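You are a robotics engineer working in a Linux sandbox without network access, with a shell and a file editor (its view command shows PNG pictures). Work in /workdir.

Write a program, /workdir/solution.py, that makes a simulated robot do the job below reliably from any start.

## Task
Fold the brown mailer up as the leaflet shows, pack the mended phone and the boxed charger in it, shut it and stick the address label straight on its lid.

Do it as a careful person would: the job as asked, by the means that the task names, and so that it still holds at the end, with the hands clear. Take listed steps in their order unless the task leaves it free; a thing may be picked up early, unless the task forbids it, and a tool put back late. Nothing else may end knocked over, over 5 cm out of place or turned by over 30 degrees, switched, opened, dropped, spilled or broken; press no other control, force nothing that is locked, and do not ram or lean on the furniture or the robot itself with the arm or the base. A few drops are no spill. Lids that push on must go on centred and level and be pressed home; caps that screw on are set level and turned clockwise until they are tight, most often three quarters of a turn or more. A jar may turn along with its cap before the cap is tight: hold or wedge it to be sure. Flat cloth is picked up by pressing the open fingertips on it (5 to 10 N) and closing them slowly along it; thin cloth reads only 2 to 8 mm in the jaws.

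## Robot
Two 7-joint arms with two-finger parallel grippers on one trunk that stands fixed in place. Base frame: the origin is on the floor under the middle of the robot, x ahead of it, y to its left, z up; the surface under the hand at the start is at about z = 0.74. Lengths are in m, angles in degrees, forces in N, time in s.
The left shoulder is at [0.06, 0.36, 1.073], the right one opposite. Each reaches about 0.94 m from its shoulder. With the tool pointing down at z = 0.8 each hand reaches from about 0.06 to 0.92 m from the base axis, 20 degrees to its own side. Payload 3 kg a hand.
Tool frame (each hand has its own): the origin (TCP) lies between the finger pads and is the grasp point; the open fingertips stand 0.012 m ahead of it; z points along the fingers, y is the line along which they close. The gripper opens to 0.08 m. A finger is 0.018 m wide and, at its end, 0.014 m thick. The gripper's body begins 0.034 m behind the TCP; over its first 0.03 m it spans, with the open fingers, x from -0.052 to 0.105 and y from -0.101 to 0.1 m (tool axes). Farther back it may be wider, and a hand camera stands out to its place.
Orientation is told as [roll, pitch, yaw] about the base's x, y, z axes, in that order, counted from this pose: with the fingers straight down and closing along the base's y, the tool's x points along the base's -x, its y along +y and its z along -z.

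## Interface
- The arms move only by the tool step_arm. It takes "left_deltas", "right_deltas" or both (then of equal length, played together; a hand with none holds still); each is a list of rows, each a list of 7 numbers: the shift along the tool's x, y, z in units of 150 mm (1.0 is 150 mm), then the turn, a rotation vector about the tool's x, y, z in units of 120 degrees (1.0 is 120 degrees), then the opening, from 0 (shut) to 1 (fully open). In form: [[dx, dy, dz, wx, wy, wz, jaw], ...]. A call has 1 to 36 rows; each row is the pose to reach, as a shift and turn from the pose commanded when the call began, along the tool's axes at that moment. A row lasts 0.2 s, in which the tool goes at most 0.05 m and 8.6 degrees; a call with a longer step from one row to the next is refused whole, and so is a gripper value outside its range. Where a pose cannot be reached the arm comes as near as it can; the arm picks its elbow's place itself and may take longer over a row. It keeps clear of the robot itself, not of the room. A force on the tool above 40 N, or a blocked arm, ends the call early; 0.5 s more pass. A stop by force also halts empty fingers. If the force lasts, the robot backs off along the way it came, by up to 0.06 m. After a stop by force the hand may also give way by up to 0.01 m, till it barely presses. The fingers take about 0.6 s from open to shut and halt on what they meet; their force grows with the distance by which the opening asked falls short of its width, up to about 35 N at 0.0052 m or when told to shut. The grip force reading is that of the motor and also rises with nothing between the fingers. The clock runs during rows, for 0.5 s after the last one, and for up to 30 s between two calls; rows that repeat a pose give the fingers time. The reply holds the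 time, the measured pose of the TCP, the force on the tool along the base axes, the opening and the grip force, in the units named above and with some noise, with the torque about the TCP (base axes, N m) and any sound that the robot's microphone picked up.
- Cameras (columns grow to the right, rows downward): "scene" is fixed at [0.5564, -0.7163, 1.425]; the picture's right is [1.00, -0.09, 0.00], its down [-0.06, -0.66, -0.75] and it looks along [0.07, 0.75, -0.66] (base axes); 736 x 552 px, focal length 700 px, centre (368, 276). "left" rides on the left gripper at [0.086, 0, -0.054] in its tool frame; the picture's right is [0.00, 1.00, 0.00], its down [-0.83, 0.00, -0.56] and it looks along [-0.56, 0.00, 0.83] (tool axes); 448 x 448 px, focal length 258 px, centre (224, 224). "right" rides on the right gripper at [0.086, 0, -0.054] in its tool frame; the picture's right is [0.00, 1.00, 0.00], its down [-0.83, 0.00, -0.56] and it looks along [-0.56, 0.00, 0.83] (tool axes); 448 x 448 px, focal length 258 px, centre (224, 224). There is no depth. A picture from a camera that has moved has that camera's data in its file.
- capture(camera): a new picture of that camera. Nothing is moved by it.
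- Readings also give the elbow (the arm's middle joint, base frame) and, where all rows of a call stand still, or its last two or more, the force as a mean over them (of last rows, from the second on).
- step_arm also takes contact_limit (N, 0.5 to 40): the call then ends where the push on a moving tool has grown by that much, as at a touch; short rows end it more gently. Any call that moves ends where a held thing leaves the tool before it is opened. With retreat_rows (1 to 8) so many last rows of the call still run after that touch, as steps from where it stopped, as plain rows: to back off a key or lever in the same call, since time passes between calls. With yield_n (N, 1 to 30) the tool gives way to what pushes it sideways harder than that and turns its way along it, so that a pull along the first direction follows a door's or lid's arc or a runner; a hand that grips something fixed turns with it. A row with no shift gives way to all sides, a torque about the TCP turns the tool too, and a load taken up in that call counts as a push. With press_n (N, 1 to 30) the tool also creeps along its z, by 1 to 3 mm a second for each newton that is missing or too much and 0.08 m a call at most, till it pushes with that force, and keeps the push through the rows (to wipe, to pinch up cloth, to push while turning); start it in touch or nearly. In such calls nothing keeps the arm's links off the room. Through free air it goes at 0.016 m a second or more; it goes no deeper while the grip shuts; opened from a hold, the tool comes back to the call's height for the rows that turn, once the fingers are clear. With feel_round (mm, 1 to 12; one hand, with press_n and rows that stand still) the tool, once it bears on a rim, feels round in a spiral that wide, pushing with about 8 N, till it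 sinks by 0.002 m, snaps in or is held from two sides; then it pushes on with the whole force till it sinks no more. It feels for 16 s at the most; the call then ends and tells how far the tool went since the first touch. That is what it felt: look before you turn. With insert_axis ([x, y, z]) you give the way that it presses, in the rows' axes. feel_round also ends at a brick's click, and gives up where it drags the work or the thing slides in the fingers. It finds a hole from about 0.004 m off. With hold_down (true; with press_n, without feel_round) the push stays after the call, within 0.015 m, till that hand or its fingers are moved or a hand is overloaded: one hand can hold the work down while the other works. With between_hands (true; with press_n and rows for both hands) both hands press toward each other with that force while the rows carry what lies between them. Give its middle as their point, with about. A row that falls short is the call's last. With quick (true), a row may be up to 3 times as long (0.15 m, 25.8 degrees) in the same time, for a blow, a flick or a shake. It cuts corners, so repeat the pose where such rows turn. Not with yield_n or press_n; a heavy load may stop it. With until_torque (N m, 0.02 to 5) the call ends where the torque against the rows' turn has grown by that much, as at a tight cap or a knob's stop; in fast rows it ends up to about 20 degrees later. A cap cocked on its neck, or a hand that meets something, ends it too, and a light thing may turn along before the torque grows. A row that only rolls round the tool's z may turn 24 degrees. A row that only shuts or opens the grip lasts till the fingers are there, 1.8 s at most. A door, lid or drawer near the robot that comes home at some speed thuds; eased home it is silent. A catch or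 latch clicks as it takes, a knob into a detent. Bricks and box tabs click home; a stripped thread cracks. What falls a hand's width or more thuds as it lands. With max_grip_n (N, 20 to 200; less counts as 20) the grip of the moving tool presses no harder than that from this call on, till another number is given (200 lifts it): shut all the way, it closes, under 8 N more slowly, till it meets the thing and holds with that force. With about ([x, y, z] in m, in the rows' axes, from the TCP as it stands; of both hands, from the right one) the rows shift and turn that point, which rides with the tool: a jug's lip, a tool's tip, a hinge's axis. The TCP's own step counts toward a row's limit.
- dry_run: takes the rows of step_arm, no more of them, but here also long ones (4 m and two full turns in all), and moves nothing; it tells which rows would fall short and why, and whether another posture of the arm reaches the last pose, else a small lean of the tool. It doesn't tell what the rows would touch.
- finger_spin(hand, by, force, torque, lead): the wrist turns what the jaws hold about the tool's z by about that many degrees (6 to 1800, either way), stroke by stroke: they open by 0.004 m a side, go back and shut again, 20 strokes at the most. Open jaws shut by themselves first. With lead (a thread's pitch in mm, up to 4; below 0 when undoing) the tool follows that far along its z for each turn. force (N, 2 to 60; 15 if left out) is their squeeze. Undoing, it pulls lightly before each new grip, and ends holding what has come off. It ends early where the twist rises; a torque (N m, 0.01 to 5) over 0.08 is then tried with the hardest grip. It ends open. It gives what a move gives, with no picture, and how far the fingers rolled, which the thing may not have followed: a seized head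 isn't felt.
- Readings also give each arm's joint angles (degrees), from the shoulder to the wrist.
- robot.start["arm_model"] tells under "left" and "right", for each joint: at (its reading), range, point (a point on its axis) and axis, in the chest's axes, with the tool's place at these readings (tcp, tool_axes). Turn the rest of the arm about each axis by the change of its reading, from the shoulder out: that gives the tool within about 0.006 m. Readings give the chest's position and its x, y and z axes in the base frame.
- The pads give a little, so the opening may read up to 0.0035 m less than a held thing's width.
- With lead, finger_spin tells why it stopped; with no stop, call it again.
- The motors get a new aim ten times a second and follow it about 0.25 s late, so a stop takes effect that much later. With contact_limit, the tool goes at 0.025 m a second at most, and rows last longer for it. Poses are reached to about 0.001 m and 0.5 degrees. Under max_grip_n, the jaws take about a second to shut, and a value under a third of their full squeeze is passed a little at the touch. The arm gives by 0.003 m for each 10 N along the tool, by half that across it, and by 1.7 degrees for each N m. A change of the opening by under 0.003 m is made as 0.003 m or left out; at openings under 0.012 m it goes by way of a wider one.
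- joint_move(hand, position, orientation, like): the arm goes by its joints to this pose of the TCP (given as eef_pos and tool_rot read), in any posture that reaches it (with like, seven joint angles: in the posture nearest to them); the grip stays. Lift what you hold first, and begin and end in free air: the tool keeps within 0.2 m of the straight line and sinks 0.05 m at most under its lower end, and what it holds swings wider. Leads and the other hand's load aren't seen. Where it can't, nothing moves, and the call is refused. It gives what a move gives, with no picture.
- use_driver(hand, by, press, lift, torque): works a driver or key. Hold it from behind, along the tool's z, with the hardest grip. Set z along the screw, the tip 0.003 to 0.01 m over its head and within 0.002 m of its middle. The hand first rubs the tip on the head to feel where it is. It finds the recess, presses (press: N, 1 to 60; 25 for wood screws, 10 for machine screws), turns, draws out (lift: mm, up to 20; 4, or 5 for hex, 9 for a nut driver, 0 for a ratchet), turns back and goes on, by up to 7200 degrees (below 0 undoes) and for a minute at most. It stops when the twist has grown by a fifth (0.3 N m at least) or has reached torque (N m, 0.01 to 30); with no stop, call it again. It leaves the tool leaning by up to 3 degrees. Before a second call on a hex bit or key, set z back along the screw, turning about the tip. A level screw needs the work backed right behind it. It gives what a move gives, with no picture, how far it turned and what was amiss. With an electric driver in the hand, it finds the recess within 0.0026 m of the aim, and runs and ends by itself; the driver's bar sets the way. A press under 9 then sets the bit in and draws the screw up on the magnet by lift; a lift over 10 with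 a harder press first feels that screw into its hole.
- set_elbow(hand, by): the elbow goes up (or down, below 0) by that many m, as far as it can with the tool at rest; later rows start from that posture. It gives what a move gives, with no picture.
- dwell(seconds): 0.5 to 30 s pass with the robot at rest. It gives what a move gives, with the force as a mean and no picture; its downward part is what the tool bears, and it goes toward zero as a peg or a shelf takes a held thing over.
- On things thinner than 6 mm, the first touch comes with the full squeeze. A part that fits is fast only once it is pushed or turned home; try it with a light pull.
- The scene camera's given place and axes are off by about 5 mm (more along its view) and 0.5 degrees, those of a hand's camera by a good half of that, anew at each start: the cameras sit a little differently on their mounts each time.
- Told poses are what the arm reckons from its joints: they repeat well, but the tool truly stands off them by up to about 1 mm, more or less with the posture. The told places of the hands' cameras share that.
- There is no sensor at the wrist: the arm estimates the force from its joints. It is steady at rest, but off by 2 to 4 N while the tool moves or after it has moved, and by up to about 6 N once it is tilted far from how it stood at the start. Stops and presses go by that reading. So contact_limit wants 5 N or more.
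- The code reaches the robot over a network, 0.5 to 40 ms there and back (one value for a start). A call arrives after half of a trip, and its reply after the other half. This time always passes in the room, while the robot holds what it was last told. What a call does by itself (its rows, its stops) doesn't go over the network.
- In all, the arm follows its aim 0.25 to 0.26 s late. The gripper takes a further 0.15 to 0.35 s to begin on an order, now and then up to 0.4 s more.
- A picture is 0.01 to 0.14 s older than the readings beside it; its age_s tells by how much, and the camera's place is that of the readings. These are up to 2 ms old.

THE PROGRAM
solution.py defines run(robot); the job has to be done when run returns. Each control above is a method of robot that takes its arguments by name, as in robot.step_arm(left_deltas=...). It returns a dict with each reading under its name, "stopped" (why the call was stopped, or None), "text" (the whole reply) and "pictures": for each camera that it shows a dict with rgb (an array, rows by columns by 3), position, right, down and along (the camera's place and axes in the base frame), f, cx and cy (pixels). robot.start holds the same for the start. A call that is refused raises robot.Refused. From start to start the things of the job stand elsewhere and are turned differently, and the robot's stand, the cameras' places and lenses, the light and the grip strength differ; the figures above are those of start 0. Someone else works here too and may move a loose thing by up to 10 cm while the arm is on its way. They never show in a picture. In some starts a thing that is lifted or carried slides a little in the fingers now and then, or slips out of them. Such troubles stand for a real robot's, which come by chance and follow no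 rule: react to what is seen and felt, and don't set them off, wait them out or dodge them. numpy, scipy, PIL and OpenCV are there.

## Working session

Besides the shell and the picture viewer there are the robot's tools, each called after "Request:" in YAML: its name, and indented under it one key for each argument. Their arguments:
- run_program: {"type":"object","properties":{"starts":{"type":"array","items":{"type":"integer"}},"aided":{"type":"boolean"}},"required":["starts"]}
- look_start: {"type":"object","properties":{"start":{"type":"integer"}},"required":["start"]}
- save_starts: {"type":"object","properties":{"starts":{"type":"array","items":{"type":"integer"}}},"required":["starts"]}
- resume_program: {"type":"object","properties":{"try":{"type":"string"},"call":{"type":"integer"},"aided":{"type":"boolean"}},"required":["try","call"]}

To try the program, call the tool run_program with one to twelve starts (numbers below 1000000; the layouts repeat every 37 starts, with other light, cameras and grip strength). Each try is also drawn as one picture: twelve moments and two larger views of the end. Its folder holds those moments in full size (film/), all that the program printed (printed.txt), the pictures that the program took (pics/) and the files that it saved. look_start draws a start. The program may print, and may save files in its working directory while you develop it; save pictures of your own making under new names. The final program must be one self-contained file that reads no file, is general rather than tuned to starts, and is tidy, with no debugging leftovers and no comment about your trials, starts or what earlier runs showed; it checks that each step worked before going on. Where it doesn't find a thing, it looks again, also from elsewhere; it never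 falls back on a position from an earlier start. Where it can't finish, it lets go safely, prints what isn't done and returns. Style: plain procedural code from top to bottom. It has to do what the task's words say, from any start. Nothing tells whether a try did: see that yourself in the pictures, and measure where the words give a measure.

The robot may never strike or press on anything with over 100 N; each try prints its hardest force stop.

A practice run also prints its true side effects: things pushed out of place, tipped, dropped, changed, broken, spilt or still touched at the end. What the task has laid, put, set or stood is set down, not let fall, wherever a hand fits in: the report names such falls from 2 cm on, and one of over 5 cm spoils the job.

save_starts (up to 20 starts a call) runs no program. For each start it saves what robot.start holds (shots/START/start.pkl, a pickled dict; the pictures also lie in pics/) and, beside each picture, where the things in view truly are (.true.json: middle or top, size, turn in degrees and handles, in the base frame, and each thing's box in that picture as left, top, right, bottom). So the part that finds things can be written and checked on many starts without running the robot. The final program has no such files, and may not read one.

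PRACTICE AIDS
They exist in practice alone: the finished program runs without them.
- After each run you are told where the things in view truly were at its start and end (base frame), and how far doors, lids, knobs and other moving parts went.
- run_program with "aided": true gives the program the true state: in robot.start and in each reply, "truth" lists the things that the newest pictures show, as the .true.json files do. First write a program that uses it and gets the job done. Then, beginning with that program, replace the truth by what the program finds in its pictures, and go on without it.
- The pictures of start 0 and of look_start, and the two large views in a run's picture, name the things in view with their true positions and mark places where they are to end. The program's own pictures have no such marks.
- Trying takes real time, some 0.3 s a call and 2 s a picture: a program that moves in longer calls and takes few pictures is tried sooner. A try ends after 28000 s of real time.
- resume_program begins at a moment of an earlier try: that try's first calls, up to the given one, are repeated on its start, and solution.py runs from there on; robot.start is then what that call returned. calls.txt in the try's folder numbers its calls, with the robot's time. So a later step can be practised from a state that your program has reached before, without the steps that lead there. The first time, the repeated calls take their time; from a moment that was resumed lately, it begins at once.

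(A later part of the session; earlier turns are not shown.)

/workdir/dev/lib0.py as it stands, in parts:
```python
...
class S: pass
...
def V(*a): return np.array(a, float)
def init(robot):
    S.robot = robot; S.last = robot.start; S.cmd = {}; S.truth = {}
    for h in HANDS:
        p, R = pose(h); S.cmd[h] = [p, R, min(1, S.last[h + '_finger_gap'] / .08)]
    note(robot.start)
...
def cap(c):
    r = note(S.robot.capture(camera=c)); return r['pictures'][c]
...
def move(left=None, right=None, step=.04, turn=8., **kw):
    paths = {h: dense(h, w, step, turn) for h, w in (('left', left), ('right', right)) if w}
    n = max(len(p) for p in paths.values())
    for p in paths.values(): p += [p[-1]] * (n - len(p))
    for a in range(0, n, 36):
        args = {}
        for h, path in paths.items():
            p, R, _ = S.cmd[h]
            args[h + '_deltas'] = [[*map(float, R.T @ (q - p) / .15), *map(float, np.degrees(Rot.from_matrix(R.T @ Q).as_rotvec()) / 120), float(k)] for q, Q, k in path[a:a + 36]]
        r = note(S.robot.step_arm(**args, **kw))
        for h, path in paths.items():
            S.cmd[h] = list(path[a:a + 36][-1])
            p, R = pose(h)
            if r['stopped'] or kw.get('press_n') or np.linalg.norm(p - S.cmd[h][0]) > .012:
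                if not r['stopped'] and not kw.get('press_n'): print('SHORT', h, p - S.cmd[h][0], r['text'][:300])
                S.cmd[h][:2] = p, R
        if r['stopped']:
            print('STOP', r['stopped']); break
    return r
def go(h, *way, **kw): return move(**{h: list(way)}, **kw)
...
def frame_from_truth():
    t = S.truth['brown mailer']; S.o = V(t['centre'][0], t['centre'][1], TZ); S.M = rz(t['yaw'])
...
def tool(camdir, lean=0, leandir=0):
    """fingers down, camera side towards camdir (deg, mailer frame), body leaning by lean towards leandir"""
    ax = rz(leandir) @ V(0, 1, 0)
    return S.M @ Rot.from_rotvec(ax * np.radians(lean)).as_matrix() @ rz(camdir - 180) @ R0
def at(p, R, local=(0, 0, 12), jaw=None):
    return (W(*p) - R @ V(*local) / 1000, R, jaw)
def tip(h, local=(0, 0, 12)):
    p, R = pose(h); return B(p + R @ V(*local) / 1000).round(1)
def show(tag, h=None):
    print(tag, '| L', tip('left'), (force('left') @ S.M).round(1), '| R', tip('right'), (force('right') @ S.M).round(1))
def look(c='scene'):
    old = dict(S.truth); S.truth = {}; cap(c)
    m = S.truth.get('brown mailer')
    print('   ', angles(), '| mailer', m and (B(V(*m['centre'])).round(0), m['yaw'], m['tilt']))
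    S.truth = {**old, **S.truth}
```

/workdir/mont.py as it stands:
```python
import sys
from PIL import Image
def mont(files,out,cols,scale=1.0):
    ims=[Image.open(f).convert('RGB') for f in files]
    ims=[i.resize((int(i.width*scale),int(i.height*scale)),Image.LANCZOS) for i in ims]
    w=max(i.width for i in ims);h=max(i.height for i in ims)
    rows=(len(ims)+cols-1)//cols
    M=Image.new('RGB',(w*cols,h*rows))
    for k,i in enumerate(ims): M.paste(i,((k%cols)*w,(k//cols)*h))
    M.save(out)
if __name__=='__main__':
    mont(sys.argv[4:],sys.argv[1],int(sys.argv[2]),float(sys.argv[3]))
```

Request:
run_program:
  starts: [2]
  aided: true

```text
start 2: the program ran to its end; ended at 19 s after 22 calls; force stops 0; side effects: parcel is still touched; picture: runs/007_start2/film.png
truly, at the start (base frame, m): brown mailer middle [0.515, -0.114, 0.741], turned -87.0 degrees; mended phone middle [0.464, 0.164, 0.748], turned -140.0 degrees; brown mailer inside top [0.519, -0.114, 0.743], turned -87.0 degrees; boxed charger middle [0.675, 0.098, 0.749], turned -34.0 degrees; address label middle [0.684, -0.37, 0.815], turned -94.0 degrees; brown mailer right inner wall middle [0.524, -0.298, 0.741], turned to -0.0 degrees (shut 90.0, open 0.0); brown mailer right wall top middle [0.522, -0.266, 0.741], turned to -0.0 degrees (shut 90.0, open 0.0); brown mailer right outer wall middle [0.521, -0.234, 0.741], turned to -0.0 degrees (shut 90.0, open 0.0); label feeder middle [0.729, -0.374, 0.777], turned -94.0 degrees; brown mailer right back ear middle [0.599, -0.22, 0.741], turned to 0.0 degrees (shut 90.0, open 0.0); keypad middle [0.615, 0.37, 0.756], turned -90.0 degrees; brown mailer right front ear middle [0.441, -0.228, 0.741], turned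 to -0.0 degrees (shut 90.0, open 0.0); brown mailer right lid wing middle [0.68, -0.207, 0.741], turned to 0.0 degrees (shut 90.0, open 0.0); brown mailer left lid wing middle [0.67, -0.006, 0.741], turned to 0.0 degrees (shut 90.0, open 0.0); brown mailer left inner wall middle [0.507, 0.07, 0.741], turned to -0.0 degrees (shut 90.0, open 0.0); brown mailer left back ear middle [0.589, -0.001, 0.741], turned to 0.0 degrees (shut 90.0, open 0.0)
truly, at the end (base frame, m): brown mailer middle [0.518, -0.114, 0.741], turned -87.0 degrees; mended phone middle [0.464, 0.164, 0.748], turned -140.0 degrees; brown mailer inside top [0.522, -0.114, 0.743], turned -87.0 degrees; boxed charger middle [0.675, 0.098, 0.749], turned -34.0 degrees; address label middle [0.684, -0.37, 0.815], turned -94.0 degrees; brown mailer left outer wall middle [0.511, 0.006, 0.742], turned to 0.0 degrees (shut 90.0, open 0.0); brown mailer front wall middle [0.438, -0.118, 0.742], turned to 0.2 degrees (shut 90.0, open 0.0); brown mailer left front ear middle [0.433, -0.009, 0.742], turned to 0.0 degrees (shut 90.0, open 0.0); brown mailer left wall top middle [0.509, 0.038, 0.742], turned to -0.0 degrees (shut 90.0, open 0.0); brown mailer right front ear middle [0.445, -0.228, 0.742], turned to 0.0 degrees (shut 90.0, open 0.0); brown mailer left back ear middle [0.591, 0.0, 0.742], turned to 0.0 degrees (shut 90.0, open 0.0); brown mailer left inner wall middle [0.508, 0.07, 0.742], turned to -0.0 degrees (shut 90.0, open 0.0); brown mailer back wall middle [0.598, -0.11, 0.741], turned to -0.0 degrees (shut 90.0, open 0.0); brown mailer right outer wall middle [0.524, -0.234, 0.742], turned to 0.0 degrees (shut 90.0, open 0.0); brown mailer left lid wing middle [0.672, -0.005, 0.742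], turned to 0.0 degrees (shut 90.0, open 0.0); brown mailer lid middle [0.677, -0.105, 0.741], turned to 0.0 degrees (shut 90.0, open 0.0)
truly, parts that move: brown mailer right inner wall turns from 90 (shut) to 0 (open) degrees: -0 at the start, -0 to -0 on the way, -0 at the end; brown mailer right wall top turns from 90 (shut) to 0 (open) degrees: -0 at the start, -0 to -0 on the way, -0 at the end; brown mailer right outer wall turns from 90 (shut) to 0 (open) degrees: -0 at the start, -0 to -0 on the way, 0 at the end; brown mailer right back ear turns from 90 (shut) to 0 (open) degrees: 0 at the start, 0 to 0 on the way, 0 at the end; brown mailer right front ear turns from 90 (shut) to 0 (open) degrees: -0 at the start, -0 to -0 on the way, 0 at the end; brown mailer right lid wing turns from 90 (shut) to 0 (open) degrees: 0 at the start, 0 to 0 on the way, 0 at the end; brown mailer left lid wing turns from 90 (shut) to 0 (open) degrees: 0 at the start, 0 to 0 on the way, 0 at the end; brown mailer left inner wall turns from 90 (shut) to 0 (open) degrees: -0 at the start, -0 to -0 on the way, -0 at the end
STOP stopped in row 1 (left hand): the force on the tool changed by as much as was asked; the commanded pose now lies on the row's line, as far along as the tool got
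hold | L [-66.1 -20.1   5.3] [-4.  -4.9 11.8] | R [  50.1 -135.4  120.5] [ 0.6 -0.5  0.9]
STOP stopped in row 1 (right hand): the force on the tool changed by as much as was asked; the commanded pose now lies on the row's line, as far along as the tool got
table | L [-66.2 -20.1   5.6] [-3.5 -1.3  2.8] | R [  31.1 -133.8    0.4] [-1.  -0.8 -0.8]
in | L [-66.  -20.2   5.6] [-3.2 -1.8  3.5] | R [  30.  -125.8    0.6] [-0.8 -0.7 -1.5]
in -110 | L [-66.1 -20.1   5.6] [-2.5 -1.2  2.3] | R [  29.7 -122.3    0.6] [-0.7 -2.  -1.6]
in -109 | L [-66.1 -20.    5.6] [-2.3 -0.9  1.8] | R [  29.5 -121.7    0.5] [-1.8 -2.1 -0.8]
in -108 | L [-66.1 -19.9   5.6] [-2.6 -0.7  1.9] | R [  29.8 -120.3    0.8] [-1.7 -2.2 -1. ]
in -107 | L [-66.2 -19.9   5.6] [-2.6 -0.3  1.5] | R [  29.5 -119.4    0.6] [-0.5 -3.  -0.9]
    bwa=-0 fwa=0 lbea=0 lfea=0 liwa=-0 llwi=0 lowa=0 lwto=-0 rfea=0 rowa=0 rwto=-0 | mailer (array([0., 3., 1.]), -87.0, 0)
arc 5 | L [-66.1 -20.1   5.6] [-2.5 -0.6  1.4] | R [  29.5 -119.4    5.5] [-1.4  0.3 -3. ]
    bwa=-0 fwa=0 lbea=0 lfea=0 liwa=-0 llwi=0 lowa=0 lwto=-0 rfea=0 rowa=0 rwto=-0 | mailer (array([0., 3., 1.]), -87.0, 0)
arc 10 | L [-66.1 -20.1   5.6] [-2.2 -0.7  1.6] | R [  30.  -118.5   10.7] [-1.4 -0.5 -2.8]
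    bwa=-0 fwa=0 lbea=0 lfea=0 liwa=-0 llwi=0 lowa=0 lwto=-0 rfea=0 rowa=0 rwto=-0 | mailer (array([0., 3., 1.]), -87.0, 0)
arc 20 | L [-66.1 -20.1   5.6] [-2.6 -1.   1.7] | R [  29.5 -116.    19.2] [-1.2 -0.6 -2.6]
    bwa=-0 fwa=0 lbea=0 lfea=0 liwa=-0 llwi=0 lowa=0 lwto=-0 rfea=0 rowa=0 rwto=-0 | mailer (array([0., 3., 1.]), -87.0, 0)
arc 30 | L [-66.1 -20.1   5.6] [-2.6 -0.8  1.5] | R [  29.6 -112.    28. ] [-0.3 -1.4 -3.1]
    bwa=-0 fwa=0 lbea=0 lfea=0 liwa=-0 llwi=0 lowa=0 lwto=-0 rfea=0 rowa=0 rwto=-0 | mailer (array([0., 3., 1.]), -87.0, 0)
arc 45 | L [-66.1 -20.1   5.6] [-2.4 -0.7  1.4] | R [  29.7 -103.4   40.3] [-0.3 -1.8 -2.2]
    bwa=-0 fwa=0 lbea=0 lfea=0 liwa=-0 llwi=0 lowa=0 lwto=-0 rfea=0 rowa=0 rwto=-0 | mailer (array([0., 3., 1.]), -87.0, 0)
```

```bash
cd /workdir; cat >> dev/lib0.py <<'E'
def hold(h, n=20):
    R = S.cmd[h][1]
    return go(h, (None,), (None,), (None,), (None,), (None,), press_n=n, hold_down=True, insert_axis=list(map(float, R.T @ V(0, 0, -1))))
E
cat > dev/e2.py <<'E'
def run(robot):
    init(robot); frame_from_truth()
    RL = tool(180, 15, 180); RR = tool(0, 0, 0)
    move(left=[at((-110, 20, 120), RL, jaw=0)], right=[at((50, -135, 120), RR, jaw=0)])
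    go('left', at((-65, -20, 15), RL, (9, 0, 12)))
    r = go('left', at((-65, -20, -5), RL, (9, 0, 12)), contact_limit=8)
    hold('left', 25); show('hold')
    L = (0, 13, 12) if (RR[:, 1] @ S.M[:, 1]) > 0 else (0, -13, 12)
    go('right', at((30, -120, 10), RR, L))
    go('right', at((30, -120, -5), RR, L), contact_limit=6); show('table')
    z = tip('right')[2]
    go('right', at((30, -113, z + .3), RR, L), step=.003); show('in')
    for y in (-110, -109, -108, -107):
        go('right', at((30, y, z + .3), RR, L), step=.003); show(f'in {y}')
    look('right')
    for a in (5, 10, 20, 30, 45):
        rr = 55.5
        go('right', at((30, -51.5 - rr * np.cos(np.radians(a)), z + .3 + rr * np.sin(np.radians(a))), RR, L), step=.003); show(f'arc {a}')
        look('right')
E
cat dev/lib0.py dev/e2.py > solution.py
```

```text
(no output)
```

Request:
run_program:
  starts: [2]
  aided: true

```text
start 2: the program ran to its end; ended at 20 s after 22 calls; force stops 0; side effects: parcel is still touched; picture: runs/008_start2/film.png
truly, at the start (base frame, m): brown mailer middle [0.515, -0.114, 0.741], turned -87.0 degrees; mended phone middle [0.464, 0.164, 0.748], turned -140.0 degrees; brown mailer inside top [0.519, -0.114, 0.743], turned -87.0 degrees; boxed charger middle [0.675, 0.098, 0.749], turned -34.0 degrees; address label middle [0.684, -0.37, 0.815], turned -94.0 degrees; brown mailer right inner wall middle [0.524, -0.298, 0.741], turned to -0.0 degrees (shut 90.0, open 0.0); brown mailer right wall top middle [0.522, -0.266, 0.741], turned to -0.0 degrees (shut 90.0, open 0.0); brown mailer right outer wall middle [0.521, -0.234, 0.741], turned to -0.0 degrees (shut 90.0, open 0.0); label feeder middle [0.729, -0.374, 0.777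], turned -94.0 degrees; brown mailer right back ear middle [0.599, -0.22, 0.741], turned to 0.0 degrees (shut 90.0, open 0.0); keypad middle [0.615, 0.37, 0.756], turned -90.0 degrees; brown mailer right front ear middle [0.441, -0.228, 0.741], turned to -0.0 degrees (shut 90.0, open 0.0); brown mailer right lid wing middle [0.68, -0.207, 0.741], turned to 0.0 degrees (shut 90.0, open 0.0); brown mailer left lid wing middle [0.67, -0.006, 0.741], turned to 0.0 degrees (shut 90.0, open 0.0); brown mailer left inner wall middle [0.507, 0.07, 0.741], turned to -0.0 degrees (shut 90.0, open 0.0); brown mailer left back ear middle [0.589, -0.001, 0.741], turned to 0.0 degrees (shut 90.0, open 0.0)
truly, at the end (base frame, m): brown mailer middle [0.517, -0.115, 0.741], turned -87.0 degrees; mended phone middle [0.464, 0.164, 0.748], turned -140.0 degrees; brown mailer inside top [0.521, -0.115, 0.743], turned -87.0 degrees; boxed charger middle [0.675, 0.098, 0.749], turned -34.0 degrees; address label middle [0.684, -0.37, 0.815], turned -94.0 degrees; brown mailer front wall middle [0.437, -0.119, 0.741], turned to 0.0 degrees (shut 90.0, open 0.0); brown mailer left outer wall middle [0.51, 0.005, 0.742], turned to 0.1 degrees (shut 90.0, open 0.0); brown mailer left front ear middle [0.432, -0.01, 0.742], turned to 0.1 degrees (shut 90.0, open 0.0); brown mailer left wall top middle [0.509, 0.037, 0.742], turned to -0.0 degrees (shut 90.0, open 0.0); brown mailer right front ear middle [0.444, -0.229, 0.742], turned to 0.0 degrees (shut 90.0, open 0.0); brown mailer left back ear middle [0.59, -0.001, 0.741], turned to 0.0 degrees (shut 90.0, open 0.0); brown mailer back wall middle [0.598, -0.11, 0.742], turned to 0.0 degrees (shut 90.0, open 0.0); brown mailer left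 inner wall middle [0.507, 0.069, 0.742], turned to -0.0 degrees (shut 90.0, open 0.0); brown mailer right outer wall middle [0.524, -0.235, 0.742], turned to 0.0 degrees (shut 90.0, open 0.0); brown mailer left lid wing middle [0.671, -0.006, 0.742], turned to 0.0 degrees (shut 90.0, open 0.0); brown mailer lid middle [0.676, -0.106, 0.742], turned to -0.0 degrees (shut 90.0, open 0.0)
truly, parts that move: brown mailer right inner wall turns from 90 (shut) to 0 (open) degrees: -0 at the start, -0 to -0 on the way, -0 at the end; brown mailer right wall top turns from 90 (shut) to 0 (open) degrees: -0 at the start, -0 to -0 on the way, -0 at the end; brown mailer right outer wall turns from 90 (shut) to 0 (open) degrees: -0 at the start, -0 to -0 on the way, 0 at the end; brown mailer right back ear turns from 90 (shut) to 0 (open) degrees: 0 at the start, 0 to 0 on the way, 0 at the end; brown mailer right front ear turns from 90 (shut) to 0 (open) degrees: -0 at the start, -0 to -0 on the way, 0 at the end; brown mailer right lid wing turns from 90 (shut) to 0 (open) degrees: 0 at the start, 0 to 0 on the way, 0 at the end; brown mailer left lid wing turns from 90 (shut) to 0 (open) degrees: 0 at the start, 0 to 0 on the way, 0 at the end; brown mailer left inner wall turns from 90 (shut) to 0 (open) degrees: -0 at the start, -0 to -0 on the way, -0 at the end
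STOP stopped in row 1 (left hand): the force on the tool changed by as much as was asked; the commanded pose now lies on the row's line, as far along as the tool got
hold | L [-56.3 -19.3   5.2] [-8.4 -5.4 26.6] | R [  50.  -135.5  120.3] [ 0.9 -0.7 -0.9]
STOP stopped in row 1 (right hand): the force on the tool changed by as much as was asked; the commanded pose now lies on the row's line, as far along as the tool got
table | L [-56.2 -19.2   5.2] [-7.7 -4.6 24.2] | R [  29.3 -134.     0.5] [-0.7 -0.2 -0.4]
in | L [-56.1 -19.3   5.2] [-7.8 -4.6 24.4] | R [  30.5 -125.3    1. ] [-0.5 -1.4 -1.7]
in -110 | L [-56.1 -19.2   5.2] [-7.  -4.1 23.7] | R [  30.  -122.3    1.2] [-1.2 -1.2 -1.8]
in -109 | L [-56.1 -19.2   5.2] [-7.3 -4.2 24. ] | R [  30.  -121.7    0.7] [-0.7 -1.9 -1.8]
in -108 | L [-56.  -19.1   5.2] [-7.  -4.  23.8] | R [  30.3 -121.4    0.8] [-1.8 -4.  -1.9]
in -107 | L [-55.5 -19.    5.2] [-6.9 -3.2 23.5] | R [  30.9 -120.9    0.8] [-0.3 -5.5 -1.2]
    bwa=0 fwa=0 lbea=0 lfea=0 liwa=-0 llwi=0 lowa=0 lwto=-0 rfea=0 rowa=0 rwto=-0 | mailer (array([1., 1., 1.]), -87.0, 0)
arc 5 | L [-55.3 -18.7   5.1] [-6.5 -4.1 25.9] | R [  31.1 -120.2    4.5] [-0.7 -3.1 -3.9]
    bwa=0 fwa=4 lbea=0 lfea=0 liwa=-0 llwi=0 lowa=0 lwto=-0 rfea=0 rowa=0 rwto=-0 | mailer (array([1., 2., 1.]), -87.0, 0)
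arc 10 | L [-55.2 -18.7   5.1] [-5.4 -3.2 24.6] | R [  31.1 -119.5    9.9] [-1.4 -3.5 -4.5]
    bwa=0 fwa=8 lbea=0 lfea=0 liwa=-0 llwi=0 lowa=0 lwto=-0 rfea=0 rowa=0 rwto=-0 | mailer (array([1., 2., 1.]), -87.0, 0)
arc 20 | L [-55.1 -18.6   5.1] [-5.6 -3.6 25.7] | R [  29.9 -116.    19.9] [-1.  -2.1 -2.9]
    bwa=0 fwa=0 lbea=0 lfea=0 liwa=-0 llwi=0 lowa=0 lwto=-0 rfea=0 rowa=0 rwto=-0 | mailer (array([1., 2., 1.]), -87.0, 0)
arc 30 | L [-55.1 -18.6   5.1] [-5.4 -3.4 25. ] | R [  30.2 -111.9   28.4] [-0.9 -1.4 -2.1]
    bwa=0 fwa=0 lbea=0 lfea=0 liwa=-0 llwi=0 lowa=0 lwto=-0 rfea=0 rowa=0 rwto=-0 | mailer (array([1., 2., 1.]), -87.0, 0)
arc 45 | L [-55.1 -18.5   5.1] [-5.4 -3.2 24.9] | R [  30.7 -102.9   39.6] [-0.7 -1.8 -2. ]
    bwa=0 fwa=0 lbea=0 lfea=0 liwa=-0 llwi=0 lowa=0 lwto=-0 rfea=0 rowa=0 rwto=-0 | mailer (array([1., 2., 1.]), -87.0, 0)
```

```bash
cd /workdir; cat >> dev/lib0.py <<'E'
def sind(a): return np.sin(np.radians(a))
def cosd(a): return np.cos(np.radians(a))
def ang(name, c):
    S.truth.pop('brown mailer ' + name, None); cap(c)
    t = S.truth.get('brown mailer ' + name); return t and t['now']
def touch(h, p, R, L=(0, 0, 12), n=6):
    import io, contextlib
    with contextlib.redirect_stdout(io.StringIO()):
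        go(h, at(p, R, L), contact_limit=n)
    return tip(h, L)
E
cat > dev/e2.py <<'E'
def run(robot):
    init(robot); frame_from_truth()
    RL = tool(90.1, 25, 90); RR = tool(-90, 0, 0)
    move(left=[at((-20, 60, 200), tool(180), jaw=0), at((30, 40, 100), RL, jaw=0)], right=[at((30, -135, 120), RR, jaw=0)])
    go('left', at((30, 35, 15), RL, (9, 0, 12)))
    touch('left', (30, 35, -5), RL, (9, 0, 12), 8)
    hold('left', 28); show('hold')
    L = (-9, 0, 12)
    go('right', at((30, -120, 10), RR, L))
    z = touch('right', (30, -120, -5), RR, L)[2]; show('table')
    go('right', at((30, -113, z), RR, L), step=.003); show('in')
    for y in (-110, -109, -108, -107):
        go('right', at((30, y, z), RR, L), step=.003); show(f'in {y}')
    look('right')
    for a in (5, 10, 15, 20, 30, 45, 60):
        rr = 55.5 - a / 20
        go('right', at((30, -51.5 - rr * cosd(a), z + rr * sind(a)), RR, L), step=.003); show(f'arc {a}')
        print('   ', ang('front wall', 'right'))
    go('right', at((30, -125, 50), RR, L), step=.01)
    for i in range(3):
        look('right'); robot.dwell(seconds=3)
E
cat dev/lib0.py dev/e2.py > solution.py
```

```text
(no output)
```

Request:
run_program:
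  starts: [2]
  aided: true

```text
start 2: the program ran to its end; ended at 36 s after 33 calls; force stops 1, the hardest at 40 N; side effects: parcel is still touched; picture: runs/009_start2/film.png
truly, at the start (base frame, m): brown mailer middle [0.515, -0.114, 0.741], turned -87.0 degrees; mended phone middle [0.464, 0.164, 0.748], turned -140.0 degrees; brown mailer inside top [0.519, -0.114, 0.743], turned -87.0 degrees; boxed charger middle [0.675, 0.098, 0.749], turned -34.0 degrees; address label middle [0.684, -0.37, 0.815], turned -94.0 degrees; brown mailer right inner wall middle [0.524, -0.298, 0.741], turned to -0.0 degrees (shut 90.0, open 0.0); brown mailer right wall top middle [0.522, -0.266, 0.741], turned to -0.0 degrees (shut 90.0, open 0.0); brown mailer right outer wall middle [0.521, -0.234, 0.741], turned to -0.0 degrees (shut 90.0, open 0.0); label feeder middle [0.729, -0.374, 0.777], turned -94.0 degrees; brown mailer right back ear middle [0.599, -0.22, 0.741], turned to 0.0 degrees (shut 90.0, open 0.0); keypad middle [0.615, 0.37, 0.756], turned -90.0 degrees; brown mailer right front ear middle [0.441, -0.228, 0.741], turned to -0.0 degrees (shut 90.0, open 0.0); brown mailer right lid wing middle [0.68, -0.207, 0.741], turned to 0.0 degrees (shut 90.0, open 0.0); brown mailer left lid wing middle [0.67, -0.006, 0.741], turned to 0.0 degrees (shut 90.0, open 0.0); brown mailer left inner wall middle [0.507, 0.07, 0.741], turned to -0.0 degrees (shut 90.0, open 0.0); brown mailer left back ear middle [0.589, -0.001, 0.741], turned to 0.0 degrees (shut 90.0, open 0.0)
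truly, at the end (base frame, m): brown mailer middle [0.517, -0.115, 0.741], turned -87.0 degrees; mended phone middle [0.464, 0.164, 0.748], turned -140.0 degrees; boxed charger middle [0.675, 0.098, 0.749], turned -34.0 degrees; brown mailer back wall middle [0.597, -0.111, 0.741], turned to 0.0 degrees (shut 90.0, open 0.0); brown mailer front wall middle [0.436, -0.118, 0.742], turned to 1.3 degrees (shut 90.0, open 0.0); brown mailer right back ear middle [0.601, -0.221, 0.742], turned to 0.0 degrees (shut 90.0, open 0.0); brown mailer right outer wall middle [0.522, -0.234, 0.742], turned to 0.0 degrees (shut 90.0, open 0.0); brown mailer right front ear middle [0.443, -0.228, 0.742], turned to 0.0 degrees (shut 90.0, open 0.0); brown mailer right wall top middle [0.524, -0.267, 0.742], turned to -0.0 degrees (shut 90.0, open 0.0); brown mailer lid middle [0.676, -0.107, 0.742], turned to -0.0 degrees (shut 90.0, open 0.0); brown mailer right lid wing middle [0.681, -0.207, 0.742], turned to 0.0 degrees (shut 90.0, open 0.0); brown mailer left back ear middle [0.59, -0.001, 0.742], turned to 0.0 degrees (shut 90.0, open 0.0); brown mailer left outer wall middle [0.511, 0.005, 0.742], turned to 0.0 degrees (shut 90.0, open 0.0); brown mailer right inner wall middle [0.525, -0.298, 0.742], turned to -0.0 degrees (shut 90.0, open 0.0); brown mailer left front ear middle [0.432, -0.009, 0.742], turned to -0.0 degrees (shut 90.0, open 0.0); brown mailer left lid wing middle [0.671, -0.006, 0.742], turned to -0.0 degrees (shut 90.0, open 0.0)
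truly, parts that move: brown mailer right inner wall turns from 90 (shut) to 0 (open) degrees: -0 at the start, -0 to -0 on the way, -0 at the end; brown mailer right wall top turns from 90 (shut) to 0 (open) degrees: -0 at the start, -0 to -0 on the way, -0 at the end; brown mailer right outer wall turns from 90 (shut) to 0 (open) degrees: -0 at the start, -0 to -0 on the way, 0 at the end; brown mailer right back ear turns from 90 (shut) to 0 (open) degrees: 0 at the start, 0 to 0 on the way, 0 at the end; brown mailer right front ear turns from 90 (shut) to 0 (open) degrees: -0 at the start, -0 to -0 on the way, 0 at the end; brown mailer right lid wing turns from 90 (shut) to 0 (open) degrees: 0 at the start, 0 to 0 on the way, 0 at the end; brown mailer left lid wing turns from 90 (shut) to 0 (open) degrees: 0 at the start, 0 to 0 on the way, -0 at the end; brown mailer left inner wall turns from 90 (shut) to 0 (open) degrees: -0 at the start, -0 to -0 on the way, -0 at the end
hold | L [30.8 28.1  6.9] [-8.8 -9.3 27.7] | R [  30.  -135.4  120.3] [-0.9 -0.5 -0.3]
table | L [31.5 28.4  7.1] [ 1.  -1.7  1.2] | R [  30.2 -128.7    0.5] [-0.5 -1.   3. ]
in | L [31.7 28.5  7. ] [ 1.1 -1.6  3.4] | R [  31.1 -122.2    0.5] [-1.3 -1.2 -0.2]
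in -110 | L [31.7 28.5  7. ] [ 1.4 -1.9  3.5] | R [  30.5 -119.5    0.6] [-1.6 -1.6 -1.2]
in -109 | L [31.7 28.5  7. ] [ 1.4 -1.9  3.6] | R [  31.  -117.7    0.7] [-1.8 -1.4 -1.9]
in -108 | L [31.7 28.5  7. ] [ 1.6 -1.7  3.3] | R [  30.6 -116.8    0.6] [-1.9 -1.9 -1.6]
in -107 | L [31.6 28.6  7. ] [ 1.5 -1.4  3.2] | R [  30.2 -116.5    0.6] [-1.8 -4.  -1.3]
    bwa=0 fwa=-0 lbea=0 lfea=-0 lowa=0 li=-0 rbea=0 rfea=0 rlwi=-0 rowa=0 rwto=-0 | mailer (array([1., 1., 1.]), -87.0, 0)
arc 5 | L [31.4 29.3  7.2] [ 1.3 -0.3  3.8] | R [  31.  -116.     4.4] [-1.2 -3.4 -2.9]
    1.0
arc 10 | L [31.2 28.9  7. ] [ 0.8 -0.7  3.7] | R [  30.9 -115.2    9.2] [-0.7 -0.9 -3.5]
    1.3
arc 15 | L [31.2 28.9  7. ] [ 0.5 -0.7  3.9] | R [  31.1 -113.7   13.9] [-1.1 -1.2 -2.6]
    1.3
arc 20 | L [31.2 28.8  7. ] [ 0.5 -1.3  4. ] | R [  30.5 -111.6   18.2] [-0.6 -1.4 -3.3]
    1.3
arc 30 | L [31.2 28.8  7. ] [ 0.4 -1.5  4.3] | R [  31.  -107.6   27.4] [-0.6  0.2 -1.7]
    1.3
arc 45 | L [31.2 28.8  7. ] [ 0.4 -1.3  3.7] | R [ 30.9 -98.4  37.6] [-1.3 -1.3 -1.7]
    1.3
arc 60 | L [31.4 28.8  7.1] [ 0.3 -1.5  4. ] | R [ 30.6 -87.1  45.9] [-0.9 -1.8 -0.8]
    1.3
    bwa=0 fwa=1 lbea=0 lowa=0 li=0 rbea=0 rfea=0 riwa=-0 rlwi=0 rowa=0 rwto=-0 | mailer (array([1., 2., 1.]), -87.0, 0)
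    bwa=0 fwa=1 lbea=0 lowa=0 li=0 rbea=0 rfea=0 riwa=-0 rlwi=0 rowa=0 rwto=-0 | mailer (array([1., 2., 1.]), -87.0, 0)
    bwa=0 fwa=1 lbea=0 lowa=0 li=0 rbea=0 rfea=0 riwa=-0 rlwi=0 rowa=0 rwto=-0 | mailer (array([1., 2., 1.]), -87.0, 0)
```

```bash
cd /workdir; R=$(ls -d runs/* | tail -1); cat $R/calls.txt | head -12; ls $R/film; python3 mont.py view/a.png 2 1 $R/film/03* $R/film/04* $R/film/07* $(ls $R/pics/*_right.png | sed -n 3p)
```

```text
1 5.1 s step_arm
2 6.2 s step_arm
3 7.6 s step_arm
4 9.1 s step_arm
5 10.2 s step_arm
6 11.4 s step_arm
7 12.5 s step_arm
8 13.2 s step_arm
9 13.9 s step_arm
10 14.7 s step_arm
11 15.4 s step_arm
12 15.4 s capture
00_0s.png
01_5s.png
02_5s.png
03_10s.png
04_15s.png
05_15s.png
06_20s.png
07_20s.png
08_28s.png
09_36s.png
10_36s.png
11_36s.png
```

View /workdir/view/a.png

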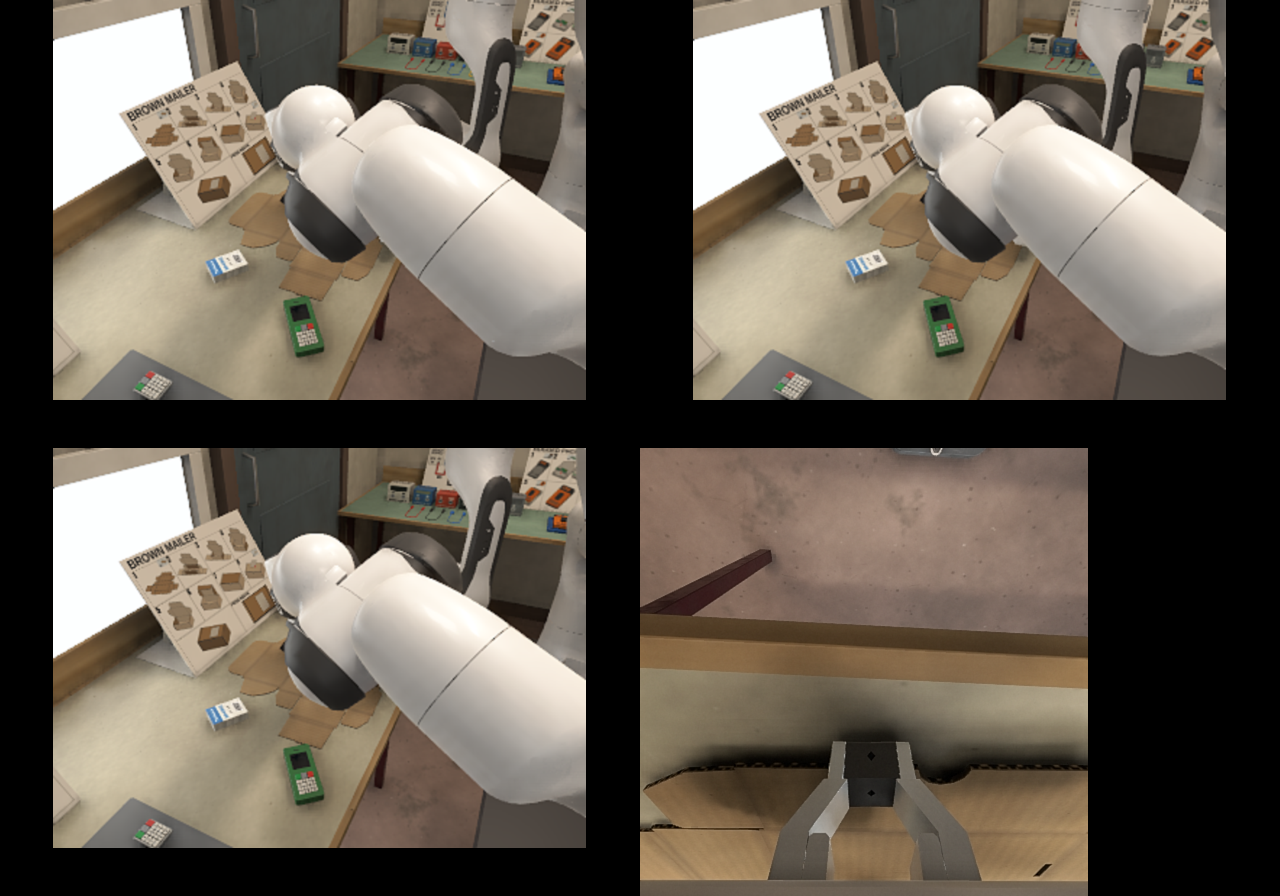

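```bash
cd /workdir; python3 - <<'E'
s=open('dev/lib0.py').read()
s=s.replace("print('STOP', r['stopped']); break","""if 'as much as was asked' not in r['stopped']: print('STOP', r['stopped'][:170])
            break""")
s=s.replace("""    import io, contextlib
    with contextlib.redirect_stdout(io.StringIO()):
        go(h""","    go(h")
open('dev/lib0.py','w').write(s)
E
cat > dev/e2.py <<'E'
def run(robot):
    init(robot); frame_from_truth()
    RL = tool(180, 20, 90); RR = tool(0, 0, 0)
    move(left=[at((-30, 40, 100), RL, jaw=0)], right=[at((-30, -135, 120), tool(-90), jaw=0)])
    RR = tool(-90)
    go('left', at((-30, 35, 15), RL))
    touch('left', (-30, 35, -5), RL, n=8)
    hold('left', 20); show('hold')
    L = (-9, 0, 12)
    go('right', at((-30, -120, 10), RR, L))
    z = touch('right', (-30, -120, -5), RR, L)[2]; show('table')
    go('right', at((-30, -113, z), RR, L), step=.003); show('in')
    for y in (-109, -107, -106, -105):
        go('right', at((-30, y, z), RR, L), step=.003); show(f'in {y}')
    look('right')
    for a in (5, 10, 15, 20, 30, 45, 60):
        rr = 53.5 - a / 20
        go('right', at((-30, -51.5 - rr * cosd(a), z + rr * sind(a)), RR, L), step=.003); show(f'arc {a} {ang("front wall", "right")}')
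    go('right', at((-30, -125, 50), RR, L), step=.01)
    for i in range(3):
        look('right'); robot.dwell(seconds=3)
E
cat dev/lib0.py dev/e2.py > solution.py
```

```text
(no output)
```

Request:
run_program:
  starts: [2]
  aided: true

```text
start 2: the program crashed; ended at 14 s after 14 calls; force stops 1, the hardest at 40 N; side effects: parcel is still touched; parcel front is still touched; picture: runs/010_start2/film.png
truly, at the start (base frame, m): brown mailer middle [0.515, -0.114, 0.741], turned -87.0 degrees; mended phone middle [0.464, 0.164, 0.748], turned -140.0 degrees; brown mailer inside top [0.519, -0.114, 0.743], turned -87.0 degrees; boxed charger middle [0.675, 0.098, 0.749], turned -34.0 degrees; address label middle [0.684, -0.37, 0.815], turned -94.0 degrees; brown mailer right inner wall middle [0.524, -0.298, 0.741], turned to -0.0 degrees (shut 90.0, open 0.0); brown mailer right wall top middle [0.522, -0.266, 0.741], turned to -0.0 degrees (shut 90.0, open 0.0); brown mailer right outer wall middle [0.521, -0.234, 0.741], turned to -0.0 degrees (shut 90.0, open 0.0); label feeder middle [0.729, -0.374, 0.777], turned -94.0 degrees; brown mailer right back ear middle [0.599, -0.22, 0.741], turned to 0.0 degrees (shut 90.0, open 0.0); keypad middle [0.615, 0.37, 0.756], turned -90.0 degrees; brown mailer right front ear middle [0.441, -0.228, 0.741], turned to -0.0 degrees (shut 90.0, open 0.0); brown mailer right lid wing middle [0.68, -0.207, 0.741], turned to 0.0 degrees (shut 90.0, open 0.0); brown mailer left lid wing middle [0.67, -0.006, 0.741], turned to 0.0 degrees (shut 90.0, open 0.0); brown mailer left inner wall middle [0.507, 0.07, 0.741], turned to -0.0 degrees (shut 90.0, open 0.0); brown mailer left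 back ear middle [0.589, -0.001, 0.741], turned to 0.0 degrees (shut 90.0, open 0.0)
truly, at the end (base frame, m): brown mailer middle [0.518, -0.115, 0.743], turned -87.0 degrees; mended phone middle [0.464, 0.164, 0.748], turned -140.0 degrees; brown mailer inside top [0.522, -0.114, 0.744], turned -87.0 degrees; boxed charger middle [0.675, 0.098, 0.749], turned -34.0 degrees; brown mailer front wall middle [0.438, -0.118, 0.745], turned to 0.5 degrees (shut 90.0, open 0.0); brown mailer back wall middle [0.599, -0.111, 0.741], turned to 1.2 degrees (shut 90.0, open 0.0); brown mailer left front ear middle [0.434, -0.008, 0.745], turned to 0.0 degrees (shut 90.0, open 0.0); brown mailer left back ear middle [0.592, -0.001, 0.742], turned to 0.0 degrees (shut 90.0, open 0.0); brown mailer left outer wall middle [0.513, 0.005, 0.743], turned to 0.0 degrees (shut 90.0, open 0.0); brown mailer lid middle [0.677, -0.107, 0.742], turned to 0.0 degrees (shut 90.0, open 0.0); brown mailer left wall top middle [0.511, 0.038, 0.743], turned to -0.0 degrees (shut 90.0, open 0.0); brown mailer left lid wing middle [0.673, -0.007, 0.742], turned to 0.0 degrees (shut 90.0, open 0.0); brown mailer right front ear middle [0.444, -0.228, 0.745], turned to 0.0 degrees (shut 90.0, open 0.0); brown mailer right outer wall middle [0.524, -0.234, 0.743], turned to 0.0 degrees (shut 90.0, open 0.0); brown mailer left inner wall middle [0.51, 0.069, 0.743], turned to -0.0 degrees (shut 90.0, open 0.0); brown mailer tuck flap middle [0.753, -0.104, 0.742], turned to -0.0 degrees (shut 90.0, open 0.0)
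truly, parts that move: brown mailer right inner wall turns from 90 (shut) to 0 (open) degrees: -0 at the start, -0 to -0 on the way, -0 at the end; brown mailer right wall top turns from 90 (shut) to 0 (open) degrees: -0 at the start, -0 to -0 on the way, -0 at the end; brown mailer right outer wall turns from 90 (shut) to 0 (open) degrees: -0 at the start, -0 to -0 on the way, 0 at the end; brown mailer right back ear turns from 90 (shut) to 0 (open) degrees: 0 at the start, 0 to 0 on the way, 0 at the end; brown mailer right front ear turns from 90 (shut) to 0 (open) degrees: -0 at the start, -0 to -0 on the way, 0 at the end; brown mailer right lid wing turns from 90 (shut) to 0 (open) degrees: 0 at the start, 0 to 0 on the way, 0 at the end; brown mailer left lid wing turns from 90 (shut) to 0 (open) degrees: 0 at the start, 0 to 0 on the way, 0 at the end; brown mailer left inner wall turns from 90 (shut) to 0 (open) degrees: -0 at the start, -0 to -0 on the way, -0 at the end
hold | L [-29.3  35.3   5.5] [-6.7 -6.4 19.7] | R [ -30.2 -135.8  120.4] [-0.8 -0.4  0.8]
STOP stopped in row 1 (right hand): the force on the tool passed its limit at 40 N (the readings are from after the stop); the commanded pose is now the measured one
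table | L [-29.1  35.6   7.2] [-3.1 -1.8  4.4] | R [ -30.4 -129.2    0.5] [-1.1 -0.2  0.8]
in | L [-29.   35.7   7.2] [-3.8 -2.9  5.2] | R [ -29.2 -121.6    0.5] [-0.8 -2.9  1.2]
in -109 | L [-29.   35.7   7.2] [-3.5 -2.7  5.3] | R [ -30.2 -117.8    0.5] [-1.3 -0.8 -0.9]
in -107 | L [-28.9  36.    7.2] [-3.1 -1.4  4.2] | R [ -29.9 -116.3    0.8] [-0.7 -4.2 -0.8]
in -106 | L [-28.6  36.5   7.3] [-2.2  0.   3.2] | R [ -29.9 -115.1    0.6] [-1.1 -5.4 -0.5]
in -105 | L [-28.6  36.5   7.2] [-2.3 -0.2  3.6] | R [ -29.9 -115.1    0.6] [-1.5 -5.1 -0.9]
    bwa=0 fwa=-0 lbea=0 lfea=0 llwi=-0 lowa=0 lwto=-0 li=-0 rbea=0 rfea=0 rowa=0 | mailer (array([1., 2., 2.]), -87.0, 0)
Traceback (most recent call last):
  File "solution.py", line 108, in run
    go('right', at((-30, -51.5 - rr * cosd(a), z + rr * sind(a)), RR, L), step=.003); show(f'arc {a} {ang("front wall", "right")}')
                                                                                      ~~~~^^^^^^^^^^^^^^^^^^^^^^^^^^^^^^^^^^^^^^^^^
  File "solution.py", line 74, in show
    print(tag, '| L', tip('left'), (force('left') @ S.M).round(1), '| R', tip('right'), (force('right') @ S.M).round(1))
                      ~~~^^^^^^^^
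  File "solution.py", line 72, in tip
    p, R = pose(h); return B(p + R @ V(*local) / 1000).round(1)
           ~~~~^^^
  File "solution.py", line 21, in pose
    def pose(h): return np.array(S.last[h + '_eef_pos']), rpy(*S.last[h + '_tool_rot'])
                                 ~~~~~~^^^^^^^^^^^^^^^^
KeyError: 'left_eef_pos'
```

```bash
cd /workdir; python3 - <<'E'
s=open('dev/lib0.py').read()
s=s.replace("    S.last = r\n","    S.last = {**S.last, **r}\n")
s=s.replace("go(h, at(p, R, L), contact_limit=n)","go(h, at(p, R, L), contact_limit=n, step=.001)")
open('dev/lib0.py','w').write(s)
E
cat dev/lib0.py dev/e2.py > solution.py
```

```text
(no output)
```

Request:
run_program:
  starts: [2]
  aided: true

```text
start 2: the program ran to its end; ended at 36 s after 33 calls; force stops 1, the hardest at 40 N; side effects: parcel is still touched; picture: runs/011_start2/film.png
truly, at the start (base frame, m): brown mailer middle [0.515, -0.114, 0.741], turned -87.0 degrees; mended phone middle [0.464, 0.164, 0.748], turned -140.0 degrees; brown mailer inside top [0.519, -0.114, 0.743], turned -87.0 degrees; boxed charger middle [0.675, 0.098, 0.749], turned -34.0 degrees; address label middle [0.684, -0.37, 0.815], turned -94.0 degrees; brown mailer right inner wall middle [0.524, -0.298, 0.741], turned to -0.0 degrees (shut 90.0, open 0.0); brown mailer right wall top middle [0.522, -0.266, 0.741], turned to -0.0 degrees (shut 90.0, open 0.0); brown mailer right outer wall middle [0.521, -0.234, 0.741], turned to -0.0 degrees (shut 90.0, open 0.0); label feeder middle [0.729, -0.374, 0.777], turned -94.0 degrees; brown mailer right back ear middle [0.599, -0.22, 0.741], turned to 0.0 degrees (shut 90.0, open 0.0); keypad middle [0.615, 0.37, 0.756], turned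 -90.0 degrees; brown mailer right front ear middle [0.441, -0.228, 0.741], turned to -0.0 degrees (shut 90.0, open 0.0); brown mailer right lid wing middle [0.68, -0.207, 0.741], turned to 0.0 degrees (shut 90.0, open 0.0); brown mailer left lid wing middle [0.67, -0.006, 0.741], turned to 0.0 degrees (shut 90.0, open 0.0); brown mailer left inner wall middle [0.507, 0.07, 0.741], turned to -0.0 degrees (shut 90.0, open 0.0); brown mailer left back ear middle [0.589, -0.001, 0.741], turned to 0.0 degrees (shut 90.0, open 0.0)
truly, at the end (base frame, m): brown mailer middle [0.521, -0.115, 0.741], turned -87.0 degrees; mended phone middle [0.464, 0.164, 0.748], turned -140.0 degrees; brown mailer inside top [0.525, -0.114, 0.743], turned -87.0 degrees; boxed charger middle [0.675, 0.098, 0.749], turned -34.0 degrees; brown mailer back wall middle [0.601, -0.111, 0.741], turned to 0.0 degrees (shut 90.0, open 0.0); brown mailer front wall middle [0.441, -0.119, 0.742], turned to 0.4 degrees (shut 90.0, open 0.0); brown mailer left back ear middle [0.594, -0.001, 0.742], turned to 0.0 degrees (shut 90.0, open 0.0); brown mailer left outer wall middle [0.515, 0.005, 0.742], turned to 0.1 degrees (shut 90.0, open 0.0); brown mailer left front ear middle [0.436, -0.009, 0.742], turned to -0.0 degrees (shut 90.0, open 0.0); brown mailer left wall top middle [0.513, 0.038, 0.742], turned to -0.0 degrees (shut 90.0, open 0.0); brown mailer lid middle [0.68, -0.107, 0.742], turned to 0.0 degrees (shut 90.0, open 0.0); brown mailer left lid wing middle [0.675, -0.006, 0.742], turned to 0.0 degrees (shut 90.0, open 0.0); brown mailer right back ear middle [0.605, -0.22, 0.742], turned to 0.0 degrees (shut 90.0, open 0.0); brown mailer right outer wall middle [0.527, -0.235,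 0.742], turned to 0.0 degrees (shut 90.0, open 0.0); brown mailer left inner wall middle [0.512, 0.069, 0.742], turned to -0.0 degrees (shut 90.0, open 0.0); brown mailer right front ear middle [0.447, -0.228, 0.742], turned to -0.0 degrees (shut 90.0, open 0.0)
truly, parts that move: brown mailer right inner wall turns from 90 (shut) to 0 (open) degrees: -0 at the start, -0 to -0 on the way, -0 at the end; brown mailer right wall top turns from 90 (shut) to 0 (open) degrees: -0 at the start, -0 to -0 on the way, -0 at the end; brown mailer right outer wall turns from 90 (shut) to 0 (open) degrees: -0 at the start, -0 to 0.1 on the way, 0 at the end; brown mailer right back ear turns from 90 (shut) to 0 (open) degrees: 0 at the start, 0 to 0 on the way, 0 at the end; brown mailer right front ear turns from 90 (shut) to 0 (open) degrees: -0 at the start, -0 to -0 on the way, -0 at the end; brown mailer right lid wing turns from 90 (shut) to 0 (open) degrees: 0 at the start, 0 to 0 on the way, 0 at the end; brown mailer left lid wing turns from 90 (shut) to 0 (open) degrees: 0 at the start, 0 to 0 on the way, 0 at the end; brown mailer left inner wall turns from 90 (shut) to 0 (open) degrees: -0 at the start, -0 to -0 on the way, -0 at the end
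 [ -30.9 -129.2    0.6] [-1.6 -0.1 -0.1]
in | L [-28.8  35.8   5.6] [-4.7 -5.5 20. ] | R [ -29.5 -121.9    0.9] [-0.1 -2.1 -0.6]
STOP stopped in row 2 (right hand): the force on the tool passed its limit at 40 N (the readings are from after the stop); the commanded pose is now the measured one
in -109 | L [-28.7  35.8   7.3] [-1.1 -0.1  3.9] | R [ -29.4 -119.9    0.7] [-0.8 -1.1 -1. ]
in -107 | L [-28.6  36.1   7.3] [-1.3 -0.3  5.1] | R [ -30.  -116.2    0.7] [-0.7 -3.2 -1.5]
in -106 | L [-28.5  36.7   7.4] [-1.1 -0.   5.2] | R [ -29.5 -115.5    0.7] [-0.8 -4.4 -0.8]
in -105 | L [-28.5  37.1   7.4] [-0.7  1.2  4.7] | R [ -30.4 -114.6    0.7] [-0.4 -5.1 -1.5]
    bwa=0 fwa=-0 lbea=0 lfea=0 llwi=0 lowa=0 lwto=-0 li=-0 rbea=0 rfea=0 rowa=0 | mailer (array([1., 3., 2.]), -87.0, 0)
arc 5 0.3 | L [-28.4  37.5   7.5] [-0.6  1.5  5. ] | R [ -29.9 -114.5    5.2] [-0.7 -4.5 -3. ]
arc 10 0.9 | L [-28.5  38.    7.3] [0.3 3.  4.8] | R [ -29.7 -113.5    9.1] [-1.  -5.8 -3.7]
arc 15 1.5 | L [-28.6  38.1   7.4] [-0.1  3.1  5.3] | R [ -29.6 -113.1   13.6] [-1.1 -5.4 -2.7]
arc 20 2.1 | L [-28.8  38.7   7.7] [-0.1  4.4  4.7] | R [ -30.  -112.2   17.1] [-0.9 -7.1 -3.2]
arc 30 4.1 | L [-29.   39.7   8.3] [-0.2  5.8  5.4] | R [ -29.8 -108.6   24.9] [ -1.9 -10.5  -1.9]
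SHORT right [-0.0109 -0.0005 -0.0106] clock: 23.4
left_eef_pos: [0.557, -0.0826, 0.7595]
left_tool_rot: [-19.2, -0.4, -86.9]
left_wrist_force: [5.5, 0.7, 5.2]
left_ft_torque: [0.07, -0.18, -0.08]
left_finger_gap: 0.0
left_finger_force: 15.7
left_joint angles: [21.6, 56.1, 21.9, 82.4, -6.5, 58.8, -46.2]
left_elbow: [0.332, 0.219, 1.186]

arc 45 4.3 | L [-29.1  39.6   8.2] [-0.4  5.5  5.2] | R [ -30.1 -107.7   26.2] [-1.6 -8.7 -2.3]
SHORT right [-0.0219 -0.0011 -0.0181] clock: 24.3
left_eef_pos: [0.557, -0.0826, 0.7595]
left_tool_rot: [-19.3, -0.4, -86.9]
left_wrist_force: [5.5, 0.7, 5.3]
left_ft_torque: [0.08, -0.18, -0.07]
left_finger_gap: 0.0
left_finger_force: 15.5
left_joint angles: [21.6, 56.1, 21.9, 82.4, -6.5, 58.8, -46.2]
left_elbow: [0.332, 0.219, 1.186]

arc 60 4.3 | L [-29.1  39.6   8.2] [-0.4  5.5  5.3] | R [ -30.1 -107.7   26.2] [-1.6 -8.6 -2.4]
    bwa=0 fwa=0 lbea=0 lfea=-0 liwa=-0 llwi=0 lowa=0 lwto=-0 li=0 rbea=0 rowa=0 | mailer (array([1., 6., 1.]), -87.0, 0)
    bwa=0 fwa=0 lbea=0 lfea=-0 liwa=-0 llwi=0 lowa=0 lwto=-0 li=0 rbea=0 rowa=0 | mailer (array([1., 6., 1.]), -87.0, 0)
    bwa=0 fwa=0 lbea=0 lfea=-0 liwa=-0 llwi=0 lowa=0 lwto=-0 li=0 rbea=0 rowa=0 | mailer (array([1., 6., 1.]), -87.0, 0)
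```

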